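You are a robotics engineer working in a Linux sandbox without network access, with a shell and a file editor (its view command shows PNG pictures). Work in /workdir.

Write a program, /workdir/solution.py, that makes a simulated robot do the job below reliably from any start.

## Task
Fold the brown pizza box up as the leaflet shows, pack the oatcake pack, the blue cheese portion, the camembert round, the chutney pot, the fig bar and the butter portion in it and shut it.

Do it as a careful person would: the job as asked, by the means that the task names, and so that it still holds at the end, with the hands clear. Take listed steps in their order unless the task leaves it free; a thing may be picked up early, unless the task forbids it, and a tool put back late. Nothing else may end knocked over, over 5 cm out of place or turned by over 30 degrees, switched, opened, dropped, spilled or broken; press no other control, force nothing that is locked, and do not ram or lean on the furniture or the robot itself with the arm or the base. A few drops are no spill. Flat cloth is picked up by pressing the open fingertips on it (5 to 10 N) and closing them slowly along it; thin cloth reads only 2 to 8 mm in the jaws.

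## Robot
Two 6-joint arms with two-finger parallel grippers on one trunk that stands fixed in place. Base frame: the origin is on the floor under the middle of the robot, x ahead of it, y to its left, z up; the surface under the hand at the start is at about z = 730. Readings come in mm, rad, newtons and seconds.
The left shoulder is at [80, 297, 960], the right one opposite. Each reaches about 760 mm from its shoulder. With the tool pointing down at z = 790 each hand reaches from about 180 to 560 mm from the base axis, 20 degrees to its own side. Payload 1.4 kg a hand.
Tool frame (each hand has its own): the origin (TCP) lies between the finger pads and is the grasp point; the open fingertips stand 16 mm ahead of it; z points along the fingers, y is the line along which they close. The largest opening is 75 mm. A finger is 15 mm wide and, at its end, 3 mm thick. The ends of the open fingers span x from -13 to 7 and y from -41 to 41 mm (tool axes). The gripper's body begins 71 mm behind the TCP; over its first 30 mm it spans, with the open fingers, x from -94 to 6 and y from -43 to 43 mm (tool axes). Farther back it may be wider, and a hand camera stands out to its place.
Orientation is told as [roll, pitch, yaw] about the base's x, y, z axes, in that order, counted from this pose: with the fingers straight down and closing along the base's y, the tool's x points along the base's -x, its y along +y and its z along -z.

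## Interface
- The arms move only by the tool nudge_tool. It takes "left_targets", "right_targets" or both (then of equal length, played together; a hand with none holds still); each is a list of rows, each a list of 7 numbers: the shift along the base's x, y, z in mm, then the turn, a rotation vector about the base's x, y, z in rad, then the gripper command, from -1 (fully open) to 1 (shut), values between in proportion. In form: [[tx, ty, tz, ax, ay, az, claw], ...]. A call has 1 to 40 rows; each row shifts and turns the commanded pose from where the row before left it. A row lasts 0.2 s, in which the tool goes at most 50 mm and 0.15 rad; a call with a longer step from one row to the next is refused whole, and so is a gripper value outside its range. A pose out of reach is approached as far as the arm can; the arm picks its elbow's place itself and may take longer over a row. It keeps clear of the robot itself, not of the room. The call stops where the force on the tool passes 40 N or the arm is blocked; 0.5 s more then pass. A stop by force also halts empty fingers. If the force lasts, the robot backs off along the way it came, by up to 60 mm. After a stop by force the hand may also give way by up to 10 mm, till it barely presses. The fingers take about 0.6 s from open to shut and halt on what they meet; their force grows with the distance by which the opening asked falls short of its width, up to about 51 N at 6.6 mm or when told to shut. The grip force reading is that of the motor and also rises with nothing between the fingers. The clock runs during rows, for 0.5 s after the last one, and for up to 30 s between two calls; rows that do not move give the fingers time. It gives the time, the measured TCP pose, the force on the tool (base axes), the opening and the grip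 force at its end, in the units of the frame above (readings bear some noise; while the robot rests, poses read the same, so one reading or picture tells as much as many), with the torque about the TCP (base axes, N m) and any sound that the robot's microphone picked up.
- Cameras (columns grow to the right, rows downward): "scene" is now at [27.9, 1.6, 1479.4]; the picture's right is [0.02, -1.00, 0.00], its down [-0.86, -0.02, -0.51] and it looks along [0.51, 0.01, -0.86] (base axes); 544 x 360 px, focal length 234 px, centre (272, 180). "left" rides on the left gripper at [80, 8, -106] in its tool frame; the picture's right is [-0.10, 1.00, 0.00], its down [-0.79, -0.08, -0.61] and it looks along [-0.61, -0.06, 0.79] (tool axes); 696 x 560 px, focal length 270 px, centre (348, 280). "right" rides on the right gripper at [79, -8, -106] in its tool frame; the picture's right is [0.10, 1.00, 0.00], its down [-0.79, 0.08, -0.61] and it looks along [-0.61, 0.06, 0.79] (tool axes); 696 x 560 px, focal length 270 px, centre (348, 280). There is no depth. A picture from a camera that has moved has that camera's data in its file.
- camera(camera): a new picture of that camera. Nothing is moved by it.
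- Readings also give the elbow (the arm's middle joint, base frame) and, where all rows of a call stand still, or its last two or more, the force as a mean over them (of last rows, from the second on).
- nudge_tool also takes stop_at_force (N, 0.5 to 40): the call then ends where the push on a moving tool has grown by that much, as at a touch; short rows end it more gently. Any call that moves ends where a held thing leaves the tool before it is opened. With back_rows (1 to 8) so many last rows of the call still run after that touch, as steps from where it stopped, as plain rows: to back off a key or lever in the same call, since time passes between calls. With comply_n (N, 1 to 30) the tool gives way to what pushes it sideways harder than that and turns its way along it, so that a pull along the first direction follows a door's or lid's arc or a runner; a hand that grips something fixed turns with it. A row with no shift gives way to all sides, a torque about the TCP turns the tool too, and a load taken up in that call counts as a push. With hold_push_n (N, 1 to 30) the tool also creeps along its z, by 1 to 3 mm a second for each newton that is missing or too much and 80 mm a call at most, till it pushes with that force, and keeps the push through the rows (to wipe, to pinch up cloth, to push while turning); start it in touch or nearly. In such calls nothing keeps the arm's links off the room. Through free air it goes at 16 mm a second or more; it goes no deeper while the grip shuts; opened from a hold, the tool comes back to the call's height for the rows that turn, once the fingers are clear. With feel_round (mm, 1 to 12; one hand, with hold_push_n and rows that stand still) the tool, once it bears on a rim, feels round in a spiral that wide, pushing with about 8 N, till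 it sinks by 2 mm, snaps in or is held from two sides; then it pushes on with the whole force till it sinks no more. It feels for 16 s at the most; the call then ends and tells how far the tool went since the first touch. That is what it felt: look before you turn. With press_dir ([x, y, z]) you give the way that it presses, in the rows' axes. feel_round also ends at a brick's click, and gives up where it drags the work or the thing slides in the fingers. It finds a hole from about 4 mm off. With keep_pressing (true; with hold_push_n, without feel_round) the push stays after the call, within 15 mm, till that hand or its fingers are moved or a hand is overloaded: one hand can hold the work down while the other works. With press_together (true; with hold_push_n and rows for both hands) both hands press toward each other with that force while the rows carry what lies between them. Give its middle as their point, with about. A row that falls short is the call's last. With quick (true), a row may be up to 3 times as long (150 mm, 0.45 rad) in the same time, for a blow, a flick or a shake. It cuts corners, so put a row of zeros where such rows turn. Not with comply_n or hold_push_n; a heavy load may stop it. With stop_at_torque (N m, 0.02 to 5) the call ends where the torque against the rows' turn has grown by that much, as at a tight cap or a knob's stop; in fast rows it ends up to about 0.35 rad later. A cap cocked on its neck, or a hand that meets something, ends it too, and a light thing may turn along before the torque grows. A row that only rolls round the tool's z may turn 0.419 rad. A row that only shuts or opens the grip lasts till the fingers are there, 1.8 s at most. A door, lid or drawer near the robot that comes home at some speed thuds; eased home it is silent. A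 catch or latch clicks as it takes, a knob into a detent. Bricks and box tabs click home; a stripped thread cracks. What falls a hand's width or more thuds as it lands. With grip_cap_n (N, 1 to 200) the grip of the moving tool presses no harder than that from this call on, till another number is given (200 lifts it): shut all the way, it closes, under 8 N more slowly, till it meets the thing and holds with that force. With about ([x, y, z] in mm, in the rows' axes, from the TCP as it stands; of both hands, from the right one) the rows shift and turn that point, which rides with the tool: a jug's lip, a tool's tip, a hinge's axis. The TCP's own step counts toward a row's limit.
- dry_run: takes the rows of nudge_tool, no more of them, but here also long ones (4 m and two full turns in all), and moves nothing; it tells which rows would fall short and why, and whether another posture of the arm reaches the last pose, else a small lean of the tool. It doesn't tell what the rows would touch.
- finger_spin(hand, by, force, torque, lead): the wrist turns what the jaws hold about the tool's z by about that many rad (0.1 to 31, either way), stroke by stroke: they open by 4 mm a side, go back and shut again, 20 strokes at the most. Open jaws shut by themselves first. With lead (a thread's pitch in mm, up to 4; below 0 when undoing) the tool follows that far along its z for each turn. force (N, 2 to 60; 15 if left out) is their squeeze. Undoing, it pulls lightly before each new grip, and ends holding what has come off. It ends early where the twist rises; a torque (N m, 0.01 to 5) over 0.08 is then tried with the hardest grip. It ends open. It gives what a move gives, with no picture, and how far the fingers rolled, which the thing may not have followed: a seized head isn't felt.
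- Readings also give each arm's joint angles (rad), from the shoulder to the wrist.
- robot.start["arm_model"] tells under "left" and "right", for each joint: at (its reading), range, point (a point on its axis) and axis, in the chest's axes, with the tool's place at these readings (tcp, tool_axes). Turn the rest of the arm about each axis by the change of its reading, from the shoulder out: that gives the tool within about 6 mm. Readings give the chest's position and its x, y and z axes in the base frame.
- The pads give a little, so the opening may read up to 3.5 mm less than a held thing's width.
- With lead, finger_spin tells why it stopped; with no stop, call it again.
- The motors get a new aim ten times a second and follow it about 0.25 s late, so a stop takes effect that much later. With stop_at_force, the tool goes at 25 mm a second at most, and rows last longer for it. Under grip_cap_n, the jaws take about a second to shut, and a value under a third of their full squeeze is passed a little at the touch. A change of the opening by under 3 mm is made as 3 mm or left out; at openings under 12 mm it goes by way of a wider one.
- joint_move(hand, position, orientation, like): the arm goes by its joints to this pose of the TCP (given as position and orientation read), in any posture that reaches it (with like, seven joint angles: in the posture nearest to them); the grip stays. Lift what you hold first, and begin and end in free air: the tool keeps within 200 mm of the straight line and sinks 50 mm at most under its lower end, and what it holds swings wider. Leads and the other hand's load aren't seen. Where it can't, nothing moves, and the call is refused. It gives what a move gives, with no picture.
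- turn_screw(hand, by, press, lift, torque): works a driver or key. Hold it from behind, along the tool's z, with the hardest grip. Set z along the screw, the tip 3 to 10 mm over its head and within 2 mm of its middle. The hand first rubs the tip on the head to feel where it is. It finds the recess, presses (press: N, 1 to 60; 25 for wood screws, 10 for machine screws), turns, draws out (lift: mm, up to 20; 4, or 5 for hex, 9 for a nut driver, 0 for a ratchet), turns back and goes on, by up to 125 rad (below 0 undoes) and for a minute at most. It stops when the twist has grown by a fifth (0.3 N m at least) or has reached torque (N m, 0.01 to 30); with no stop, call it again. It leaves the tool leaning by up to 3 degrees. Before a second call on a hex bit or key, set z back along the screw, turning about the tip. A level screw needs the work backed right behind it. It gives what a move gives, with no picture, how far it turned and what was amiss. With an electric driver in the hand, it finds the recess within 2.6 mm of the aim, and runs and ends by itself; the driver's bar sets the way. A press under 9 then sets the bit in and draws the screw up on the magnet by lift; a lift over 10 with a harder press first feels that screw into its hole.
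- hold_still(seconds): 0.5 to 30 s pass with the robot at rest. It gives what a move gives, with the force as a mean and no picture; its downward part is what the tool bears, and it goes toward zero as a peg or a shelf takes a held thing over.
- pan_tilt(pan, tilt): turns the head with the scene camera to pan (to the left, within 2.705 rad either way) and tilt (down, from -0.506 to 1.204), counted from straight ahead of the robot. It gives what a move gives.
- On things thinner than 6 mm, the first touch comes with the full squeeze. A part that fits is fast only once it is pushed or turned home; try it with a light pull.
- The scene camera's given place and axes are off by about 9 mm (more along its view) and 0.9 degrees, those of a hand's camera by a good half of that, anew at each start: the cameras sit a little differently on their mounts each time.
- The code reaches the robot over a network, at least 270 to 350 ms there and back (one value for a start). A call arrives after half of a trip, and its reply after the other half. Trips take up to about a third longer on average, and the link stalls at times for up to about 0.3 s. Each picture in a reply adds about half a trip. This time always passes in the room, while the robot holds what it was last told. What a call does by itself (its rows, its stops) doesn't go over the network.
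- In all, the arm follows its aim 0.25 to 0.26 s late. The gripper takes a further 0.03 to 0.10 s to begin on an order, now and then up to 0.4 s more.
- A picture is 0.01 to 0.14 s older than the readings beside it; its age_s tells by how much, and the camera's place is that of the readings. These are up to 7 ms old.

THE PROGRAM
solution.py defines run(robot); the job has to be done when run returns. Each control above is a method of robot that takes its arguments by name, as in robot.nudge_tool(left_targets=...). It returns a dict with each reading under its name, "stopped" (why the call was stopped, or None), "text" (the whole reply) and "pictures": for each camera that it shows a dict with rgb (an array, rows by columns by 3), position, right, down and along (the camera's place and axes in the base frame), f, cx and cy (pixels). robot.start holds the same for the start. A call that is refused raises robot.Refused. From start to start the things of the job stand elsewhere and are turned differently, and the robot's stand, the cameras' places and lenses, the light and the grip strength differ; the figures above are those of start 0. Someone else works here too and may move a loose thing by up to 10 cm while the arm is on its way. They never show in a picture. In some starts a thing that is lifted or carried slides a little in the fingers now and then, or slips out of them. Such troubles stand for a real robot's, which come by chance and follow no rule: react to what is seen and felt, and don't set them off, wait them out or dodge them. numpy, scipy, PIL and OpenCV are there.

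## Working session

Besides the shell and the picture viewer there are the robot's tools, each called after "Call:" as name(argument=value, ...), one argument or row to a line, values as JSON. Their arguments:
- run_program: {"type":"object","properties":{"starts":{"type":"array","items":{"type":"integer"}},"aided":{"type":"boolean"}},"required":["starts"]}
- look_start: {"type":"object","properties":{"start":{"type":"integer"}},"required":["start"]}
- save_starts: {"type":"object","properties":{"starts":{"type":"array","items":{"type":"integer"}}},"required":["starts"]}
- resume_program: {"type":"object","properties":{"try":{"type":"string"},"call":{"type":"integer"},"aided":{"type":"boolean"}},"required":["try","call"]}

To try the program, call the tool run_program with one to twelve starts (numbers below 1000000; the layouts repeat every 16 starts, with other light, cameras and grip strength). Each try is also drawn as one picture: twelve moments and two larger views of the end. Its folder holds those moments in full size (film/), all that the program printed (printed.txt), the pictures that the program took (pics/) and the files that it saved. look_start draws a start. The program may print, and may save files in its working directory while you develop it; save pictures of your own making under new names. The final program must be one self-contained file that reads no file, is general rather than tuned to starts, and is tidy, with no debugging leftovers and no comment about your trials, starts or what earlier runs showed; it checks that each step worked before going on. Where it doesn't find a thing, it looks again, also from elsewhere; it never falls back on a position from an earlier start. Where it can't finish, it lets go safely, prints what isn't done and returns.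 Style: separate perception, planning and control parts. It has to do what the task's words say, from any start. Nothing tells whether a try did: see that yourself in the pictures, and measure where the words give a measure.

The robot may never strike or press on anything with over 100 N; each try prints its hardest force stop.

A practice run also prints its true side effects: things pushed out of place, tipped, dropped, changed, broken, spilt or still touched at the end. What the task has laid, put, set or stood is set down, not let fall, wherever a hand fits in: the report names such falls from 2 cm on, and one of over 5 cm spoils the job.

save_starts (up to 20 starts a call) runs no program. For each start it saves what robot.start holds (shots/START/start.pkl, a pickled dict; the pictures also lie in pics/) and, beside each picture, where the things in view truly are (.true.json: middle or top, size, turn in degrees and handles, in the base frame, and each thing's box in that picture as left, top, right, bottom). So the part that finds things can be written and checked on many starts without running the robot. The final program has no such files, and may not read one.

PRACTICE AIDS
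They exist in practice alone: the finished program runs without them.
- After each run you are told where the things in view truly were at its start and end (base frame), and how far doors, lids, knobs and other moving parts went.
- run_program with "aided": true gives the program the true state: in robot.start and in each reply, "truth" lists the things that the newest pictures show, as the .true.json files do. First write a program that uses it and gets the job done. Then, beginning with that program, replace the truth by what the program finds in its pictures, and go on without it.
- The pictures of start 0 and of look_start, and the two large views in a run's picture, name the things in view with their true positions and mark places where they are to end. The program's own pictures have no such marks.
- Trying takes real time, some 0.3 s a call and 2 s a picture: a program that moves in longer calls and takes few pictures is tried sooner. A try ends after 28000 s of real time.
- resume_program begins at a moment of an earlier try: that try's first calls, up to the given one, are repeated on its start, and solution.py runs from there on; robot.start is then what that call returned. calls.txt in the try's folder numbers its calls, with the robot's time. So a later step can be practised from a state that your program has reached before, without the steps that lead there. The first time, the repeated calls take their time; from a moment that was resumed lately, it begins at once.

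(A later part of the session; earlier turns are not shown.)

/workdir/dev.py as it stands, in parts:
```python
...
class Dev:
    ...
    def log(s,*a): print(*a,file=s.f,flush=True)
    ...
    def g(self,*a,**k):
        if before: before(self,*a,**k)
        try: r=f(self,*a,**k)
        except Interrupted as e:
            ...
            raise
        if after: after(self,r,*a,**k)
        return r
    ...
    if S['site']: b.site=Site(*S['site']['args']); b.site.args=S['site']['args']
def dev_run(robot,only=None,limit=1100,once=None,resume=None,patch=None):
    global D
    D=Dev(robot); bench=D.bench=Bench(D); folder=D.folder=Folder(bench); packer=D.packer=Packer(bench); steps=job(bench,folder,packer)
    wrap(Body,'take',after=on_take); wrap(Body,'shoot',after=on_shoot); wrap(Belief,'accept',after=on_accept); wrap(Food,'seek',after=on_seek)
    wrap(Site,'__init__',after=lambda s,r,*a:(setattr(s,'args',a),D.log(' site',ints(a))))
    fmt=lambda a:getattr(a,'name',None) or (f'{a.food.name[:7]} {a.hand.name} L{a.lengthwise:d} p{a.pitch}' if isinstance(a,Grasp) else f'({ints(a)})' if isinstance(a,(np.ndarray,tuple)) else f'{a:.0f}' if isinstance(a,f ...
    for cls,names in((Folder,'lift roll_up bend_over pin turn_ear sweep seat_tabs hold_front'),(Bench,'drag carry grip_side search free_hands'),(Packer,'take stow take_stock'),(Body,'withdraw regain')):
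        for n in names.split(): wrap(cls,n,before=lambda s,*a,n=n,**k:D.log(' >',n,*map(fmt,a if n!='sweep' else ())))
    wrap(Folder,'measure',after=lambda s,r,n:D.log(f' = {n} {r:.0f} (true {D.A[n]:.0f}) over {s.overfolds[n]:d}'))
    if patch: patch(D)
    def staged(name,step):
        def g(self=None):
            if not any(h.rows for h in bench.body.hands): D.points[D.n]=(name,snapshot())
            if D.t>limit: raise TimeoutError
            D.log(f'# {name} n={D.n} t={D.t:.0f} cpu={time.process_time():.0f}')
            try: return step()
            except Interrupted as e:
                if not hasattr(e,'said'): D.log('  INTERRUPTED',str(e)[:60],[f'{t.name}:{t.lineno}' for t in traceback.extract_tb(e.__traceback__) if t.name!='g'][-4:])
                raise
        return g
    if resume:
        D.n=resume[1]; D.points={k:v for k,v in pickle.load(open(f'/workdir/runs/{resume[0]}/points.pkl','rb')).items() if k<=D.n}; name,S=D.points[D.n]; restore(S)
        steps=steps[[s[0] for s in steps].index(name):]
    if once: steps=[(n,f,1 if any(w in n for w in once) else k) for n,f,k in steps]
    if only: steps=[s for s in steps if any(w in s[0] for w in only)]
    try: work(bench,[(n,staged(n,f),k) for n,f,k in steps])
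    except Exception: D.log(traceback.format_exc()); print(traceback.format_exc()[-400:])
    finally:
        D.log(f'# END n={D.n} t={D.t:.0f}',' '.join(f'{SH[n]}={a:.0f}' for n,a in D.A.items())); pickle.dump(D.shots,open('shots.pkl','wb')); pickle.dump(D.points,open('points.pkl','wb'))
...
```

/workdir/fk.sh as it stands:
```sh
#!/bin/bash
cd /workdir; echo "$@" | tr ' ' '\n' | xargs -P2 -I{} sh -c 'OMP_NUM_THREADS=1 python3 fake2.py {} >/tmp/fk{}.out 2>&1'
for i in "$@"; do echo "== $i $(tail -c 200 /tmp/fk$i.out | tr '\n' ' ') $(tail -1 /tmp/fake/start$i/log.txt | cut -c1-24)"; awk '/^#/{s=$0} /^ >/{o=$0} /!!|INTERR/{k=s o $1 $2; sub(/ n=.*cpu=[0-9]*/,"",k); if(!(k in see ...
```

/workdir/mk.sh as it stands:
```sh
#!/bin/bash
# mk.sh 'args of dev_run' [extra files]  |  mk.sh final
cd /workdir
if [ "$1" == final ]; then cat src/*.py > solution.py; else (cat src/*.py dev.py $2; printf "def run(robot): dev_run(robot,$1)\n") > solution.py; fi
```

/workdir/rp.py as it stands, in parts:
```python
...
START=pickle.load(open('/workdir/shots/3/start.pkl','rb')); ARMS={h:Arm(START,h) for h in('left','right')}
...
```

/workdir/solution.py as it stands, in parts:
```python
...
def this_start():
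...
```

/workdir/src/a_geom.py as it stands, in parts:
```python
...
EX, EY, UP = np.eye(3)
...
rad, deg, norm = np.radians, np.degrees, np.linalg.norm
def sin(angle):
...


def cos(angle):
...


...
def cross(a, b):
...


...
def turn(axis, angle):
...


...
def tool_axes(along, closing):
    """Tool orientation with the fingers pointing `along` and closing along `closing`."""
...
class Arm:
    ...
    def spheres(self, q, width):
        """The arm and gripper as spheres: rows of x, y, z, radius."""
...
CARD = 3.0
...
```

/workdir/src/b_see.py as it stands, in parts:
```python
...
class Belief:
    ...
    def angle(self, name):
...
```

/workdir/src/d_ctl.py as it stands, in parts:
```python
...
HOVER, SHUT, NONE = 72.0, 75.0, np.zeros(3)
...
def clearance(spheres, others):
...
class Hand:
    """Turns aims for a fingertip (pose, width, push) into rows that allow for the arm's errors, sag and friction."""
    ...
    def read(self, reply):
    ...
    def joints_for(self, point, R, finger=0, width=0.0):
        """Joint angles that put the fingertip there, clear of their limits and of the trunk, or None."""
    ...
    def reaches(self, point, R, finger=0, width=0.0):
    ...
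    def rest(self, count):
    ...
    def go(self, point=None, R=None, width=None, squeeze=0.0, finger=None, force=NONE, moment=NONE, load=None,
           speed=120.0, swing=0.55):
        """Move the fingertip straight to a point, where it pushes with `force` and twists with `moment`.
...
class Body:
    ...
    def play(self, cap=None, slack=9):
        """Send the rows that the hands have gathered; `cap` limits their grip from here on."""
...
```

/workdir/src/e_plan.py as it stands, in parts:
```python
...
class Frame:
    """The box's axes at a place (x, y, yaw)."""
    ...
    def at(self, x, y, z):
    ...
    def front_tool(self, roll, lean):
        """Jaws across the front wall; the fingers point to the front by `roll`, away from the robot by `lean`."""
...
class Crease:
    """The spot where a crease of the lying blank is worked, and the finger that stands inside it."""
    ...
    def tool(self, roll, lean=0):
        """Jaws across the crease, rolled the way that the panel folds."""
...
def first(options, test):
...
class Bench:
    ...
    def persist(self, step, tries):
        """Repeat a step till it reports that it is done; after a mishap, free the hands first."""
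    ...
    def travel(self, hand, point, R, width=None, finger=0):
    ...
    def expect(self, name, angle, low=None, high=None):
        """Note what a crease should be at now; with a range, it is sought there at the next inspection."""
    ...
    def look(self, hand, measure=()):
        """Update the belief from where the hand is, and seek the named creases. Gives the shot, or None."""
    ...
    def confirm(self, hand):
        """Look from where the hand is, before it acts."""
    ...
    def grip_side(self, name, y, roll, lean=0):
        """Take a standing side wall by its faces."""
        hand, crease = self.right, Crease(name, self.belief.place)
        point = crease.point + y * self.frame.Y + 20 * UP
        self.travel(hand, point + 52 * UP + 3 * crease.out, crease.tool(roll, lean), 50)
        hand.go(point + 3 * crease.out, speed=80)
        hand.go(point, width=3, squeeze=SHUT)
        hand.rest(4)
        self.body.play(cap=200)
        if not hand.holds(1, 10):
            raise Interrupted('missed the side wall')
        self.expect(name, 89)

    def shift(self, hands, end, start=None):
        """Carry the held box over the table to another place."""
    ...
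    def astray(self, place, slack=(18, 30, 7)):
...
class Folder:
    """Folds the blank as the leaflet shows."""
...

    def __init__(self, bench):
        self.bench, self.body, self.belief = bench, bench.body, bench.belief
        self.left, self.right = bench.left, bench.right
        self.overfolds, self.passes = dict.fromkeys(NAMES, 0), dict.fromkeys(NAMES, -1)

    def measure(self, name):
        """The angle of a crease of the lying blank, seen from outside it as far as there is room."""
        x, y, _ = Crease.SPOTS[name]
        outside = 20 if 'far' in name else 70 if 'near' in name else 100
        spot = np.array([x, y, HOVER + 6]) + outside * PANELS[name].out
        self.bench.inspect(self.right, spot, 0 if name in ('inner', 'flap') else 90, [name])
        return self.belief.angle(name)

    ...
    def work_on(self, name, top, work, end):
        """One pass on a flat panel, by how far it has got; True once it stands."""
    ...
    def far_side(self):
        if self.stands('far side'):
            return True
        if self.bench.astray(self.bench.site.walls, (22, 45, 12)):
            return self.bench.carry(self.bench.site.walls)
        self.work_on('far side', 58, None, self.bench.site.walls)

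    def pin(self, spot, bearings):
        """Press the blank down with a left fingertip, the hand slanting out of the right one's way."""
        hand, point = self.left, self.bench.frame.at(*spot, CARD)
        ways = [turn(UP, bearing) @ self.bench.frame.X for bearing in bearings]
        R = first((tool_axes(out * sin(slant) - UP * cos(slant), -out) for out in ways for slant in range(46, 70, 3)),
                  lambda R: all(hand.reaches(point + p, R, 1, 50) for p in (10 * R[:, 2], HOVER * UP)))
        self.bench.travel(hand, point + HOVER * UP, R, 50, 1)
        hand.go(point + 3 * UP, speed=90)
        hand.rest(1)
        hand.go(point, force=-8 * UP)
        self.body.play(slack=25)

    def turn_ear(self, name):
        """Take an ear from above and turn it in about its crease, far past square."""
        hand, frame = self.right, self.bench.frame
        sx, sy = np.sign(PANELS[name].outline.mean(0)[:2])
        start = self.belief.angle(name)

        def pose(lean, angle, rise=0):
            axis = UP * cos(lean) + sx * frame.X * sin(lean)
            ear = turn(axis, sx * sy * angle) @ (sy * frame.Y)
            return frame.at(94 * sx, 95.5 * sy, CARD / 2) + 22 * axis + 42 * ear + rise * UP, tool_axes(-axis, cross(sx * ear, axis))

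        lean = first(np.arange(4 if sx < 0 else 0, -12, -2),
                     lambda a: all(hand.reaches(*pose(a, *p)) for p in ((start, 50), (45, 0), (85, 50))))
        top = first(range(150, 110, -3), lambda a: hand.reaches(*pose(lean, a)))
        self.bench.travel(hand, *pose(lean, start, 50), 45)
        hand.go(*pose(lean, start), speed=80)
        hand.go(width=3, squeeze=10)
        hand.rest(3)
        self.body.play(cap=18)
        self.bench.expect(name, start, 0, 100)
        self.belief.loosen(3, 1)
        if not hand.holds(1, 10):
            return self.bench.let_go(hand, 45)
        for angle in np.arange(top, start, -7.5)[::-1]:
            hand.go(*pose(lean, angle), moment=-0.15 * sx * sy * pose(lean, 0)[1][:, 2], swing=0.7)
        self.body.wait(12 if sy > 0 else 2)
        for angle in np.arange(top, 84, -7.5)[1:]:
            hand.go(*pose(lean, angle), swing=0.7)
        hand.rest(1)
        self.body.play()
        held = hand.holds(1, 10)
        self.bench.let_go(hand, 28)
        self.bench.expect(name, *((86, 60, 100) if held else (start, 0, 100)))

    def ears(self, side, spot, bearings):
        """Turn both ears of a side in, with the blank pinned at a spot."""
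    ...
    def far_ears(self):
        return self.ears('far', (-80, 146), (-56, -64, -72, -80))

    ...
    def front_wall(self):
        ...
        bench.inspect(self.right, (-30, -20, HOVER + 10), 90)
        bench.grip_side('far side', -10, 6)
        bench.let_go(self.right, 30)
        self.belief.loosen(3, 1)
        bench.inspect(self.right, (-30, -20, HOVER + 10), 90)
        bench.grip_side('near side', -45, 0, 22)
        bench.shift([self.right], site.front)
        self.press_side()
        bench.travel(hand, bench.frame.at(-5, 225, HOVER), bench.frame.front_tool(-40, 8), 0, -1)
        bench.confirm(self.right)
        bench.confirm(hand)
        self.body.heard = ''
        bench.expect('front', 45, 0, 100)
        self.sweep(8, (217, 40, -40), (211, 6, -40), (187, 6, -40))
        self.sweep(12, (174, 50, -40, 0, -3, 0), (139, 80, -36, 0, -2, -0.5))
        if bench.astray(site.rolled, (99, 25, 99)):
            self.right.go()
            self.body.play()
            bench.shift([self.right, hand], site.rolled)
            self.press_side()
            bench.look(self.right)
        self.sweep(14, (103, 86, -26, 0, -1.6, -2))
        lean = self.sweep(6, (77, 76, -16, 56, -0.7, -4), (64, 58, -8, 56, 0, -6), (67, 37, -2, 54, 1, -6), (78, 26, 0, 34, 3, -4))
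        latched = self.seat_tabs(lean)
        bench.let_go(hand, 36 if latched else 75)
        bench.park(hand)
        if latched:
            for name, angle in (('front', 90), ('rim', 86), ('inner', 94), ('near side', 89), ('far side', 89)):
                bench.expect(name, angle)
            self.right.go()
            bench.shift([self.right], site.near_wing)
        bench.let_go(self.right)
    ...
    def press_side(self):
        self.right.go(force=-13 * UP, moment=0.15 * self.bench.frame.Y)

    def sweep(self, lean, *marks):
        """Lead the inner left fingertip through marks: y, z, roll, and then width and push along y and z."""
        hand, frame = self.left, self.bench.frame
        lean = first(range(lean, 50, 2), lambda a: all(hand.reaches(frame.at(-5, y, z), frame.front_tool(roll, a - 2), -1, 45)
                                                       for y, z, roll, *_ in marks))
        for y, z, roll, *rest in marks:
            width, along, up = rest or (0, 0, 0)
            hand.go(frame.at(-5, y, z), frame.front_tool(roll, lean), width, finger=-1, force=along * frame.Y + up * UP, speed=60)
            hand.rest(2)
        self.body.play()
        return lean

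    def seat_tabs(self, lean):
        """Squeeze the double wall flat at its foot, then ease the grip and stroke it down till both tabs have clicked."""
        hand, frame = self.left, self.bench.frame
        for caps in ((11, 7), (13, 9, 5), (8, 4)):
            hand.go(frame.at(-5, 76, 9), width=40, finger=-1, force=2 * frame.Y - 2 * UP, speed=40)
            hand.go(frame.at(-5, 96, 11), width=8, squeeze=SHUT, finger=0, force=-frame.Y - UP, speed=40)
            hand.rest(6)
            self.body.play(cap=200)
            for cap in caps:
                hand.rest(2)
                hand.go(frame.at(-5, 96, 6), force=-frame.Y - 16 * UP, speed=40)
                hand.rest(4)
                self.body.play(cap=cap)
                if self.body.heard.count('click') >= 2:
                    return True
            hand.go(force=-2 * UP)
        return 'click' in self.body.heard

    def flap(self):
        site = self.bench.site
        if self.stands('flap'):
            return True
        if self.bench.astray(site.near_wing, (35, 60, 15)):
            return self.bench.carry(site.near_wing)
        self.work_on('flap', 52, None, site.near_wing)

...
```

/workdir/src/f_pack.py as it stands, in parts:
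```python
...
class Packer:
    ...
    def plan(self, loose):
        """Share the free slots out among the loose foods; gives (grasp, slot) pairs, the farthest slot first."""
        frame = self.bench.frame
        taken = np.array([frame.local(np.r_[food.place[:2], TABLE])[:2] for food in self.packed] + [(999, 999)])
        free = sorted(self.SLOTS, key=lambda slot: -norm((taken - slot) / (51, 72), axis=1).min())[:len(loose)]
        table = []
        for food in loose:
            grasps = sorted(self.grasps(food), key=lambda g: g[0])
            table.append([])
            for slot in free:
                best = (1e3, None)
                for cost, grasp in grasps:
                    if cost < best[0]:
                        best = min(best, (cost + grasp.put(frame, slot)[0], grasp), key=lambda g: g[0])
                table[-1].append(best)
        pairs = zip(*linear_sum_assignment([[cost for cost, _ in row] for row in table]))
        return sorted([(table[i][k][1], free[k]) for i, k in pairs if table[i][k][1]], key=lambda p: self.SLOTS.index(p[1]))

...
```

View /workdir/v/a.png

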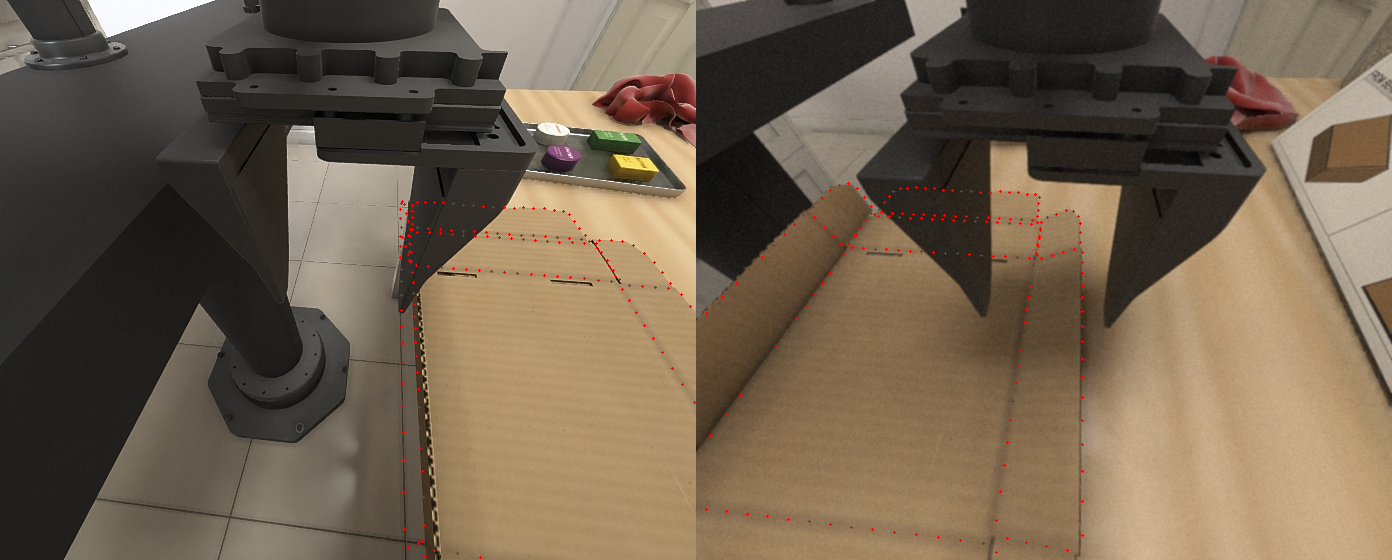

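```bash
cd /workdir; python3 - <<'E'
s=open('src/e_plan.py').read()
def rep(a,b):
    global s
    assert s.count(a)==1,(s.count(a),a); s=s.replace(a,b)
rep('''        """The angle of a crease of the lying blank, seen from outside it as far as there is room."""
        x, y, _ = Crease.SPOTS[name]
        outside = 20 if 'far' in name else 70 if 'near' in name else 100
''','''        """The angle of a crease of the lying blank, seen from where its panel isn't edge on."""
        x, y, _ = Crease.SPOTS[name]
        outside = 20 if 'far' in name else 100 if 'near' not in name else 70 if self.belief.angle(name) < 60 else -60
''')
rep('''        self.travel(hand, point + 52 * UP + 3 * crease.out, crease.tool(roll, lean), 50)
''','''        lean = first(range(lean, -20, -3), lambda a: all(hand.reaches(point + z * UP, crease.tool(roll, a), 0, 50) for z in (0, 52)))
        self.travel(hand, point + 52 * UP + 3 * crease.out, crease.tool(roll, lean), 50)
''')
rep('''        return self.ears('far', (-80, 146), (-56, -64, -72, -80))''','''        site = self.bench.site
        return self.ears('far', (max(site.edge + 30 - site.walls[0], -55), 142), (-56, -64, -72, -80))''')
a=s.index("        bench.travel(hand, bench.frame.at(-5, 225, HOVER)"); b=s.index("        latched = self.seat_tabs(lean)")
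s=s[:a]+'''        bench.travel(hand, bench.frame.at(-5, 225, HOVER), bench.frame.front_tool(-42, 8), 0, -1)
        bench.confirm(self.right)
        bench.confirm(hand)
        self.body.heard = ''
        bench.expect('front', 45, 0, 100)
        self.sweep(self.UNDER_STRIP, self.FRONT_UP)
        if bench.astray(site.rolled, (99, 50, 99)):
            self.right.go(force=5 * bench.frame.Y - 3 * UP)
            self.body.play()
            bench.shift([self.right, hand], site.rolled)
            self.press_side()
            bench.look(self.right)
        lean = self.sweep(self.OVER_RIM, self.INNER_DOWN)
'''+s[b:]
rep('''        self.right.go(force=-13 * UP, moment=0.15 * self.bench.frame.Y)
''','''        frame = self.bench.frame
        self.right.go(force=2.5 * frame.Y - 14 * UP, moment=0.15 * frame.Y)
''')
a=s.index("    def sweep(self"); b=s.index("    def seat_tabs")
s=s[:a]+'''    def sweep(self, *paths):
        """Lead the inner left fingertip through the marks of these paths; gives the hand's last lean."""
        hand, frame = self.left, self.bench.frame
        for marks in paths:
            lean = first(range(6, 50, 2), lambda a: all(hand.reaches(frame.at(-5, y, z), frame.front_tool(roll, a - 2), -1, width + 15)
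                                                        for y, z, roll, width, *_ in marks))
            for y, z, roll, width, along, up in marks:
                hand.go(frame.at(-5, y, z), frame.front_tool(roll, lean), width, finger=-1, force=along * frame.Y + up * UP, speed=60)
                hand.rest(2)
            self.body.play()
        return lean

'''+s[b:]
rep('''    def __init__(self, bench):
        self.bench, self.body, self.belief = bench, bench.body, bench.belief
''','''    # The inner fingertip's marks for the front strip: y, z, roll, width, and push along y and z. The front wall is
    # raised by its own face; then the outer finger backs it while the inner one wraps the rest over the ears.
    UNDER_STRIP = [(217, 40, -42, 0, 0, 0), (213, 7, -42, 0, 0, 0), (170, 8, -44, 0, -1.5, 0)]
    FRONT_UP = [(141, 22, -47, 0, -2.5, 2), (125, 36, -50, 0, -4, 2), (102, 42, -52, 0, -5, 0)]
    OVER_RIM = [(100, 58, -55, 22, -5, 1.5), (92, 68, -55, 31, -5, 0.5), (80, 72, -55, 38, -5.5, -1), (69, 66, -40, 41, -5, -2.5)]
    INNER_DOWN = [(64, 57, -25, 41, -4.5, -4), (63, 47, -10, 38, -4, -4.5), (68, 34, -2, 34, -2, -4.5), (77, 26, 0, 30, 1, -4)]

    def __init__(self, bench):
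        self.bench, self.body, self.belief = bench, bench.body, bench.belief
''')
open('src/e_plan.py','w').write(s)
s=open('dev.py').read()
rep("def dev_run(robot,only=None,limit=1100,once=None,resume=None,patch=None):","def dev_run(robot,only=None,limit=1100,once=None,resume=None,patch=None,go_on=(),tries={}):")
rep("    if only: steps=","    steps=[(n,f,([v for w,v in tries.items() if w in n]+[k])[0]) for n,f,k in steps]\n    if go_on:\n        per=bench.persist\n        def persist(step,k):\n            ok=per(step,k)\n            if not ok: D.log('  FAILED',getattr(step,'title',''))\n            if not ok and any(w in getattr(step,'title','') for w in go_on): return per(bench.stand_clear,2)\n            return ok\n        bench.persist=persist\n    if only: steps=")
rep("        return g\n    if resume","        g.title=name; return g\n    if resume")
open('dev.py','w').write(s)
E
cat x1.py; ./mk.sh ""; time N=10 ./fk.sh 3 6 10 2
```

```text
def ang(names=('front','rim','inner','near side','far side','near front ear','far front ear')): D.log('     ',' '.join(f'{SH[n]}={D.A[n]:.1f}' for n in names if n in D.live))
def fine(D):
    def sweep(self,lean,*marks):
        hand,frame=self.left,self.bench.frame
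        lean=first(range(lean,50,2),lambda a:all(hand.reaches(frame.at(-5,y,z),frame.front_tool(roll,a-2),-1,45) for y,z,roll,*_ in marks))
        for m in marks:
            m=np.array(list(m)+[0]*(6-len(m)),float); n=2 if m[0]<100 else 1
            for s in np.arange(1,n+1)/n:
                y,z,roll,width,along,up=m if n==1 else self.last+(m-self.last)*s
                hand.go(frame.at(-5,y,z),frame.front_tool(roll,lean),width,finger=-1,force=along*frame.Y+up*UP,speed=60); hand.rest(1); self.body.play(); ang()
            self.last=m
        return lean
    Folder.sweep=sweep
def redo(D):
    fine(D); self=D.folder; bench=D.bench
    self.belief.set_angle('far front ear',65,3); self.belief.set_angle('near side',78,3)
    bench.hover(self.right, bench.frame.at(0, -70, HOVER + 20), 90)
    self.pin((-80, 146), (-56, -64, -72, -80)); bench.confirm(self.right); self.turn_ear('far front ear'); ang()
    self.left.go(); self.left.go(self.left.aimed_tip(1)[0] + HOVER * UP)
    bench.park(self.left)
def dev_run2(robot):
    def patch(D):
        f=Folder.front_wall; state=[]
        def g(self):
            if not state: state.append(1); redo(D)
            return f(self)
        D.g=g
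    import types
    global job
    j=job
    def job(bench,folder,packer):
        return [(n,(lambda:D.g(folder)) if 'roll' in n else f,k) for n,f,k in j(bench,folder,packer)]
    dev_run(robot,resume=('052_start11',110),patch=patch,once=['roll'])
== 3 The box is folded, packed and shut.  # END n=301 t=830 base=0
# turn the far ears in  > turn_ear far front ear   !! ARMGAP 100 9
== 6 The box is folded, packed and shut.  # END n=310 t=854 base=0
# turn the far ears in  > turn_ear far front ear   !! ARMGAP 104 6
== 10 The box is folded, packed and shut.  # END n=311 t=865 base=0
# turn the far ears in  > turn_ear far front ear   !! ARMGAP 103 9
== 2 The box is folded, packed and shut.  # END n=304 t=836 base=0
# turn the far ears in  > turn_ear far front ear   !! ARMGAP 103 6
real	0m27.978s
user	0m55.056s
sys	0m0.325s
```

```bash
cd /workdir; cat > t11.py <<'E'
from rp import *
L,R_=Hand('left',START),Hand('right',START)
for bx in (400,412):
  frame=Frame((bx,-220,0)); sx=sy=1
  def pose(lean, angle, rise=0):
    axis = UP * cos(lean) + sx * frame.X * sin(lean); ear = turn(axis, sx * sy * angle) @ (sy * frame.Y)
    return frame.at(94 * sx, 95.5 * sy, CARD / 2) + 22 * axis + 42 * ear + rise * UP, tool_axes(-axis, cross(sx * ear, axis))
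  lean = first(np.arange(0, -12, -2), lambda a: all(R_.reaches(*pose(a, *p)) for p in ((-13, 50), (45, 0), (85, 50))))
  S=[R_.arm.spheres(R_.joints_for(*pose(lean,a)),3) for a in range(0,150,8)]
  print('lean',lean)
  for X in (-33,-45):
   for Y in (142,):
    for b in (-40,-48,-56,-64,-75,-90):
      row=[]
      for slant,w in ((46,50),(46,30),(52,50),(52,70),(58,75)):
        out=turn(UP,b)@frame.X; T=tool_axes(out*sin(slant)-UP*cos(slant),-out); p=frame.at(X,Y,3)
        q=L.joints_for(p+10*T[:,2],T,1,w)
        if q is None: row.append('   -   '); continue
        s=L.arm.spheres(L.joints_for(p,T,1,w),w); g=[clearance(s,t) for t in S]; k=int(np.argmin(g)); d=norm(s[:,None,:3]-S[k][:,:3],axis=2)-s[:,None,3]-S[k][:,3]; i,j=np.unravel_index(d.argmin(),d.shape)
        row.append(f'{min(g):3.0f}:{i}/{j}')
      print(bx,X,Y,b,*row)
E
python3 t11.py
```

```text
Traceback (most recent call last):
  File "/workdir/t11.py", line 8, in <module>
    lean = first(np.arange(0, -12, -2), lambda a: all(R_.reaches(*pose(a, *p)) for p in ((-13, 50), (45, 0), (85, 50))))
  File "<string>", line 1029, in first
rp.Interrupted: out of reach
```

```bash
cd /workdir; sed -i 's/((-13, 50), (45, 0), (85, 50))/((4, 50), (45, 0), (85, 50))/; s/range(0,150,8)/range(4,150,8)/' t11.py; python3 t11.py
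```

```text
lean 0
400 -33 142 -40  -0:22/19   9:22/19  10:22/19  -1:27/19  -2:27/19
400 -33 142 -48  -4:22/19   5:22/19   5:22/19  -5:22/19  -3:27/19
400 -33 142 -56  -8:22/19   1:22/19  -1:22/19 -10:22/19  -3:27/19
400 -33 142 -64  -9:22/19  -3:15/19  -4:22/19 -13:22/19  -8:22/19
400 -33 142 -75 -21:15/19 -17:15/19  -8:15/19 -11:15/19 -10:22/19
400 -33 142 -90 -43:15/19 -41:15/19 -33:15/19 -36:15/19 -24:15/19
400 -45 142 -40   4:22/19  14:22/19  16:22/19   2:27/19   2:27/19
400 -45 142 -48  -1:22/19   8:22/19   9:22/19  -1:22/19  -1:27/19
400 -45 142 -56  -6:22/19   4:22/19   3:22/19  -6:22/19  -3:27/19
400 -45 142 -64  -8:22/19   0:22/19  -1:22/19 -10:22/19  -4:22/19
400 -45 142 -75 -15:15/19 -11:15/19  -5:22/19 -12:22/19 -10:22/19
400 -45 142 -90 -38:15/19 -35:15/19 -27:15/19 -30:15/19 -19:15/19
lean 0
412 -33 142 -40  -0:22/19   9:22/19  10:22/19  -1:27/19  -2:27/19
412 -33 142 -48  -4:22/19   5:22/19   5:22/19  -5:22/19  -3:27/19
412 -33 142 -56  -8:22/19   1:22/19  -1:22/19 -10:22/19  -3:27/19
412 -33 142 -64  -9:22/19  -3:15/19  -4:22/19 -13:22/19  -8:22/19
412 -33 142 -75 -21:15/19 -17:15/19  -8:15/19 -12:15/19 -10:22/19
412 -33 142 -90 -43:15/19 -41:15/19 -33:15/19 -36:15/19 -24:15/19
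412 -45 142 -40   4:22/19  14:22/19  16:22/19   2:27/19   2:27/19
412 -45 142 -48  -1:22/19   8:22/19   9:22/19  -1:22/19  -1:27/19
412 -45 142 -56  -6:22/19   4:22/19   3:22/19  -6:22/19  -3:27/19
412 -45 142 -64  -8:22/19   0:22/19  -1:22/19 -10:22/19  -4:22/19
412 -45 142 -75 -15:15/19 -11:15/19  -5:22/19 -12:22/19 -10:22/19
412 -45 142 -90 -38:15/19 -35:15/19 -28:15/19 -30:15/19 -19:15/19
```

```bash
cd /workdir; python3 - <<'E'
s=open('src/e_plan.py').read()
def rep(a,b):
    global s
    assert s.count(a)==1,(s.count(a),a); s=s.replace(a,b)
rep("for slant in range(46, 70, 3)),","for slant in range(48, 70, 3)),")
rep("all(hand.reaches(point + p, R, 1, 50) for p in (10 * R[:, 2], HOVER * UP)))\n        self.bench.travel(hand, point + HOVER * UP, R, 50, 1)","all(hand.reaches(point + p, R, 1, 26) for p in (10 * R[:, 2], HOVER * UP)))\n        self.bench.travel(hand, point + HOVER * UP, R, 26, 1)")
rep("-55), 142), (-56, -64, -72, -80))","-60), 142), (-44, -52, -60, -68))")
rep("        start = self.belief.angle(name)\n\n        def pose(lean, angle, rise=0):","        found = self.belief.angle(name)\n\n        def pose(lean, angle, rise=0):")
rep('''        lean = first(np.arange(4 if sx < 0 else 0, -12, -2),
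                     lambda a: all(hand.reaches(*pose(a, *p)) for p in ((start, 50), (45, 0), (85, 50))))
        top = first(range(150, 110, -3), lambda a: hand.reaches(*pose(lean, a)))
        self.bench.travel(hand, *pose(lean, start, 50), 45)
        hand.go(*pose(lean, start), speed=80)
        hand.go(width=3, squeeze=10)
''','''        lean = first(np.arange(4 if sx < 0 else 0, -12, -2), lambda a: all(hand.reaches(*pose(a, *p)) for p in ((40, 0), (85, 50))))
        start = first(found + np.arange(0, 30, 2), lambda a: all(hand.reaches(*pose(lean, a, z)) for z in (0, 50)))
        top = first(range(150, 110, -3), lambda a: hand.reaches(*pose(lean, a)))
        self.bench.travel(hand, *pose(lean, start, 50), 45 + 1.5 * (start - found))
        hand.go(*pose(lean, start), speed=80)
        hand.go(width=3, squeeze=10)
''')
rep("        self.bench.expect(name, start, 0, 100)\n","        self.bench.expect(name, found, -15, 100)\n")
rep("((86, 60, 100) if held else (start, 0, 100))","((86, 60, 100) if held else (found, -15, 100))")
rep("range(0, 30, 2)","range(0, 20, 2)")
rep('''        self.work_on('far side', 58, None, self.bench.site.walls)
''','''        self.work_on('far side', 58, None, self.bench.site.walls)
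''')
open('src/e_plan.py','w').write(s)
E
cat > x1.py <<'E'
def marks(D):
    """log after each sweep mark"""
    def sweep(self,*paths):
        hand,frame=self.left,self.bench.frame
        for marks in paths:
            lean=first(range(6,50,2),lambda a:all(hand.reaches(frame.at(-5,y,z),frame.front_tool(roll,a-2),-1,width+15) for y,z,roll,width,*_ in marks))
            for y,z,roll,width,along,up in marks:
                hand.go(frame.at(-5,y,z),frame.front_tool(roll,lean),width,finger=-1,force=along*frame.Y+up*UP,speed=60); hand.rest(2)
                if y<200: self.body.play()
        return lean
    Folder.sweep=sweep
def batch(robot):
    k=this_start()
    if k>=80: return dev_run(robot,only=['find','pack'],limit=700,tries={'pack':4})
    dev_run(robot,limit=900,go_on=['roll','flap','wing'],tries={'roll':2},patch=marks if k%2 else None)
E
./mk.sh ""; N=10 ./fk.sh 3 6 10 2;  ./mk.sh "" x1.py; sed -i '$ d' solution.py; echo "def run(robot): batch(robot)" >> solution.py; python3 -c "import ast;ast.parse(open('solution.py').read())"
```

```text
== 3 The box is folded, packed and shut.  # END n=301 t=830 base=0
== 6 The box is folded, packed and shut.  # END n=310 t=854 base=0
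== 10 The box is folded, packed and shut.  # END n=311 t=865 base=0
== 2 The box is folded, packed and shut.  # END n=304 t=836 base=0
```

Call:
run_program(
  starts=[48,49,50,53,54,57,58,60,63,83,85,93],
  aided=true,
)

```text
start 48: the program ran to its end; ended at 0 s after 0 calls; force stops 0; side effects: none; picture: runs/059_start48/film.png
truly, at the start (base frame, mm): brown pizza box middle [495.0, -238.0, 731.0], turned 177.0 degrees; oatcake pack middle [366.0, 187.0, 743.0], turned -81.0 degrees; brown pizza box inside top [495.0, -240.0, 733.0], turned 177.0 degrees; blue cheese portion middle [378.0, 112.0, 742.0], turned -81.0 degrees; camembert round middle [450.0, 201.0, 743.0], turned -81.0 degrees; chutney pot middle [462.0, 127.0, 743.0], turned -81.0 degrees; fig bar middle [534.0, 216.0, 742.0], turned -81.0 degrees; butter portion middle [546.0, 141.0, 742.0], turned -81.0 degrees; brown pizza box right front ear middle [382.0, -108.0, 731.0], turned to -0.0 degrees (shut 90.0, open 0.0); brown pizza box right side middle [376.0, -233.0, 731.0], turned to 0.0 degrees (shut 90.0, open 0.0); steel tray middle [456.0, 164.0, 736.0], turned -81.0 degrees; brown pizza box front wall middle [501.0, -114.0, 731.0], turned to -0.0 degrees (shut 90.0, open 0.0); brown pizza box wall top middle [502.0, -87.0, 731.0], turned to -0.0 degrees (shut 90.0, open 0.0); brown pizza box inner wall middle [503.0, -59.0, 731.0], turned to 0.0 degrees (shut 90.0, open 0.0); brown pizza box right back ear middle [371.0, -356.0, 731.0], turned to 0.0 degrees (shut 90.0, open 0.0); brown pizza box back wall middle [489.0, -362.0, 731.0], turned to -0.0 degrees (shut 90.0, open 0.0)
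truly, at the end (base frame, mm): brown pizza box middle [495.0, -238.0, 731.0], turned 177.0 degrees; oatcake pack middle [366.0, 187.0, 743.0], turned -81.0 degrees; brown pizza box inside top [495.0, -240.0, 733.0], turned 177.0 degrees; blue cheese portion middle [378.0, 112.0, 742.0], turned -81.0 degrees; camembert round middle [450.0, 201.0, 743.0], turned -81.0 degrees; chutney pot middle [462.0, 127.0, 743.0], turned -81.0 degrees; fig bar middle [534.0, 216.0, 742.0], turned -81.0 degrees; butter portion middle [546.0, 141.0, 742.0], turned -81.0 degrees; brown pizza box right front ear middle [382.0, -108.0, 731.0], turned to -0.0 degrees (shut 90.0, open 0.0); brown pizza box right side middle [376.0, -233.0, 731.0], turned to 0.0 degrees (shut 90.0, open 0.0); steel tray middle [456.0, 164.0, 736.0], turned -81.0 degrees; brown pizza box front wall middle [501.0, -114.0, 731.0], turned to -0.0 degrees (shut 90.0, open 0.0); brown pizza box wall top middle [502.0, -87.0, 731.0], turned to -0.0 degrees (shut 90.0, open 0.0); brown pizza box inner wall middle [503.0, -59.0, 731.0], turned to 0.0 degrees (shut 90.0, open 0.0); brown pizza box right back ear middle [371.0, -356.0, 731.0], turned to 0.0 degrees (shut 90.0, open 0.0); brown pizza box back wall middle [489.0, -362.0, 731.0], turned to -0.0 degrees (shut 90.0, open 0.0)
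truly, parts that move: brown pizza box right front ear turns from 90 (shut) to 0 (open) degrees: -0 at the start, -0 to -0 on the way, -0 at the end; brown pizza box right side turns from 90 (shut) to 0 (open) degrees: 0 at the start, 0 to 0 on the way, 0 at the end; brown pizza box front wall turns from 90 (shut) to 0 (open) degrees: -0 at the start, -0 to -0 on the way, -0 at the end; brown pizza box wall top turns from 90 (shut) to 0 (open) degrees: -0 at the start, -0 to -0 on the way, -0 at the end; brown pizza box inner wall turns from 90 (shut) to 0 (open) degrees: 0 at the start, 0 to 0 on the way, 0 at the end; brown pizza box right back ear turns from 90 (shut) to 0 (open) degrees: 0 at the start, 0 to 0 on the way, 0 at the end; brown pizza box back wall turns from 90 (shut) to 0 (open) degrees: -0 at the start, -0 to -0 on the way, -0 at the end
^^^^^^^^^^^^^^^^^^^^^^^^^^^^^^^^^^^^^^^^^^^^^^^^^^^^^^^^^^^^^^^^^
        folder=keep(D.folder,('bench','body','belief','left','right')),packed=[f.name for f in D.packer.packed],dev=(D.A,D.box,D.T)))
        ^^^^^^^^^^^^^^^^^^^^^^^^^^^^^^^^^^^^^^^^^^^^^^^^^^^^^^^^^^^^^^^^^^^^^^^^^^^^^^^^^^^^^^^^^^^^^^^^^^^^^^^^^^^^^^^^^^^^^^^^^^^^^
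AttributeError: Can't get local object 'dev_run.<locals>.persist'

start 49: the program ran to its end; ended at 0 s after 0 calls; force stops 0; side effects: none; picture: runs/059_start49/film.png
truly, at the start (base frame, mm): brown pizza box middle [403.0, -279.0, 731.0], turned 154.0 degrees; oatcake pack middle [350.0, 71.0, 743.0], turned -87.0 degrees; brown pizza box inside top [402.0, -281.0, 733.0], turned 154.0 degrees; blue cheese portion middle [355.0, -5.0, 742.0], turned -87.0 degrees; camembert round middle [435.0, 76.0, 743.0], turned -87.0 degrees; chutney pot middle [440.0, 0.0, 743.0], turned -87.0 degrees; fig bar middle [520.0, 81.0, 742.0], turned -87.0 degrees; butter portion middle [525.0, 5.0, 742.0], turned -87.0 degrees; brown pizza box right side middle [296.0, -228.0, 731.0], turned to 0.0 degrees (shut 90.0, open 0.0); brown pizza box right front ear middle [351.0, -115.0, 731.0], turned to -0.0 degrees (shut 90.0, open 0.0); brown pizza box front wall middle [457.0, -168.0, 731.0], turned to -0.0 degrees (shut 90.0, open 0.0); brown pizza box wall top middle [469.0, -143.0, 731.0], turned to -0.0 degrees (shut 90.0, open 0.0); brown pizza box right back ear middle [243.0, -339.0, 731.0], turned to 0.0 degrees (shut 90.0, open 0.0); brown pizza box inner wall middle [481.0, -118.0, 731.0], turned to 0.0 degrees (shut 90.0, open 0.0); brown pizza box back wall middle [349.0, -391.0, 731.0], turned to -0.0 degrees (shut 90.0, open 0.0); steel tray middle [437.0, 38.0, 736.0], turned -87.0 degrees
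truly, at the end (base frame, mm): brown pizza box middle [403.0, -279.0, 731.0], turned 154.0 degrees; oatcake pack middle [350.0, 71.0, 743.0], turned -87.0 degrees; brown pizza box inside top [402.0, -281.0, 733.0], turned 154.0 degrees; blue cheese portion middle [355.0, -5.0, 742.0], turned -87.0 degrees; camembert round middle [435.0, 76.0, 743.0], turned -87.0 degrees; chutney pot middle [440.0, 0.0, 743.0], turned -87.0 degrees; fig bar middle [520.0, 81.0, 742.0], turned -87.0 degrees; butter portion middle [525.0, 5.0, 742.0], turned -87.0 degrees; brown pizza box right side middle [296.0, -228.0, 731.0], turned to 0.0 degrees (shut 90.0, open 0.0); brown pizza box right front ear middle [351.0, -115.0, 731.0], turned to -0.0 degrees (shut 90.0, open 0.0); brown pizza box front wall middle [457.0, -168.0, 731.0], turned to -0.0 degrees (shut 90.0, open 0.0); brown pizza box wall top middle [469.0, -143.0, 731.0], turned to -0.0 degrees (shut 90.0, open 0.0); brown pizza box right back ear middle [243.0, -339.0, 731.0], turned to 0.0 degrees (shut 90.0, open 0.0); brown pizza box inner wall middle [481.0, -118.0, 731.0], turned to 0.0 degrees (shut 90.0, open 0.0); brown pizza box back wall middle [349.0, -391.0, 731.0], turned to -0.0 degrees (shut 90.0, open 0.0); steel tray middle [437.0, 38.0, 736.0], turned -87.0 degrees
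truly, parts that move: brown pizza box right side turns from 90 (shut) to 0 (open) degrees: 0 at the start, 0 to 0 on the way, 0 at the end; brown pizza box right front ear turns from 90 (shut) to 0 (open) degrees: -0 at the start, -0 to -0 on the way, -0 at the end; brown pizza box front wall turns from 90 (shut) to 0 (open) degrees: -0 at the start, -0 to -0 on the way, -0 at the end; brown pizza box wall top turns from 90 (shut) to 0 (open) degrees: -0 at the start, -0 to -0 on the way, -0 at the end; brown pizza box right back ear turns from 90 (shut) to 0 (open) degrees: 0 at the start, 0 to 0 on the way, 0 at the end; brown pizza box inner wall turns from 90 (shut) to 0 (open) degrees: 0 at the start, 0 to 0 on the way, 0 at the end; brown pizza box back wall turns from 90 (shut) to 0 (open) degrees: -0 at the start, -0 to -0 on the way, -0 at the end
^^^^^^^^^^^^^^^^^^^^^^^^^^^^^^^^^^^^^^^^^^^^^^^^^^^^^^^^^^^^^^^^^
        folder=keep(D.folder,('bench','body','belief','left','right')),packed=[f.name for f in D.packer.packed],dev=(D.A,D.box,D.T)))
        ^^^^^^^^^^^^^^^^^^^^^^^^^^^^^^^^^^^^^^^^^^^^^^^^^^^^^^^^^^^^^^^^^^^^^^^^^^^^^^^^^^^^^^^^^^^^^^^^^^^^^^^^^^^^^^^^^^^^^^^^^^^^^
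AttributeError: Can't get local object 'dev_run.<locals>.persist'

start 50: the program ran to its end; ended at 0 s after 0 calls; force stops 0; side effects: none; picture: runs/059_start50/film.png
truly, at the start (base frame, mm): brown pizza box middle [547.0, -153.0, 731.0], turned 158.0 degrees; oatcake pack middle [490.0, 177.0, 743.0], turned 5.0 degrees; brown pizza box inside top [546.0, -154.0, 733.0], turned 158.0 degrees; blue cheese portion middle [565.0, 184.0, 742.0], turned 5.0 degrees; camembert round middle [482.0, 262.0, 743.0], turned 5.0 degrees; chutney pot middle [558.0, 268.0, 743.0], turned 5.0 degrees; fig bar middle [475.0, 347.0, 742.0], turned 5.0 degrees; butter portion middle [551.0, 353.0, 742.0], turned 5.0 degrees; brown pizza box right side middle [436.0, -109.0, 731.0], turned to 0.0 degrees (shut 90.0, open 0.0); brown pizza box right back ear middle [391.0, -223.0, 731.0], turned to 0.0 degrees (shut 90.0, open 0.0); brown pizza box right front ear middle [483.0, 7.0, 731.0], turned to -0.0 degrees (shut 90.0, open 0.0); brown pizza box back wall middle [501.0, -268.0, 731.0], turned to -0.0 degrees (shut 90.0, open 0.0); brown pizza box right lid wing middle [355.0, -341.0, 731.0], turned to 0.0 degrees (shut 90.0, open 0.0); brown pizza box front wall middle [592.0, -37.0, 731.0], turned to -0.0 degrees (shut 90.0, open 0.0); brown pizza box wall top middle [603.0, -12.0, 731.0], turned to -0.0 degrees (shut 90.0, open 0.0); brown pizza box inner wall middle [613.0, 14.0, 731.0], turned to 0.0 degrees (shut 90.0, open 0.0)
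truly, at the end (base frame, mm): brown pizza box middle [547.0, -153.0, 731.0], turned 158.0 degrees; oatcake pack middle [490.0, 177.0, 743.0], turned 5.0 degrees; brown pizza box inside top [546.0, -154.0, 733.0], turned 158.0 degrees; blue cheese portion middle [565.0, 184.0, 742.0], turned 5.0 degrees; camembert round middle [482.0, 262.0, 743.0], turned 5.0 degrees; chutney pot middle [558.0, 268.0, 743.0], turned 5.0 degrees; fig bar middle [475.0, 347.0, 742.0], turned 5.0 degrees; butter portion middle [551.0, 353.0, 742.0], turned 5.0 degrees; brown pizza box right side middle [436.0, -109.0, 731.0], turned to 0.0 degrees (shut 90.0, open 0.0); brown pizza box right back ear middle [391.0, -223.0, 731.0], turned to 0.0 degrees (shut 90.0, open 0.0); brown pizza box right front ear middle [483.0, 7.0, 731.0], turned to -0.0 degrees (shut 90.0, open 0.0); brown pizza box back wall middle [501.0, -268.0, 731.0], turned to -0.0 degrees (shut 90.0, open 0.0); brown pizza box right lid wing middle [355.0, -341.0, 731.0], turned to 0.0 degrees (shut 90.0, open 0.0); brown pizza box front wall middle [592.0, -37.0, 731.0], turned to -0.0 degrees (shut 90.0, open 0.0); brown pizza box wall top middle [603.0, -12.0, 731.0], turned to -0.0 degrees (shut 90.0, open 0.0); brown pizza box inner wall middle [613.0, 14.0, 731.0], turned to 0.0 degrees (shut 90.0, open 0.0)
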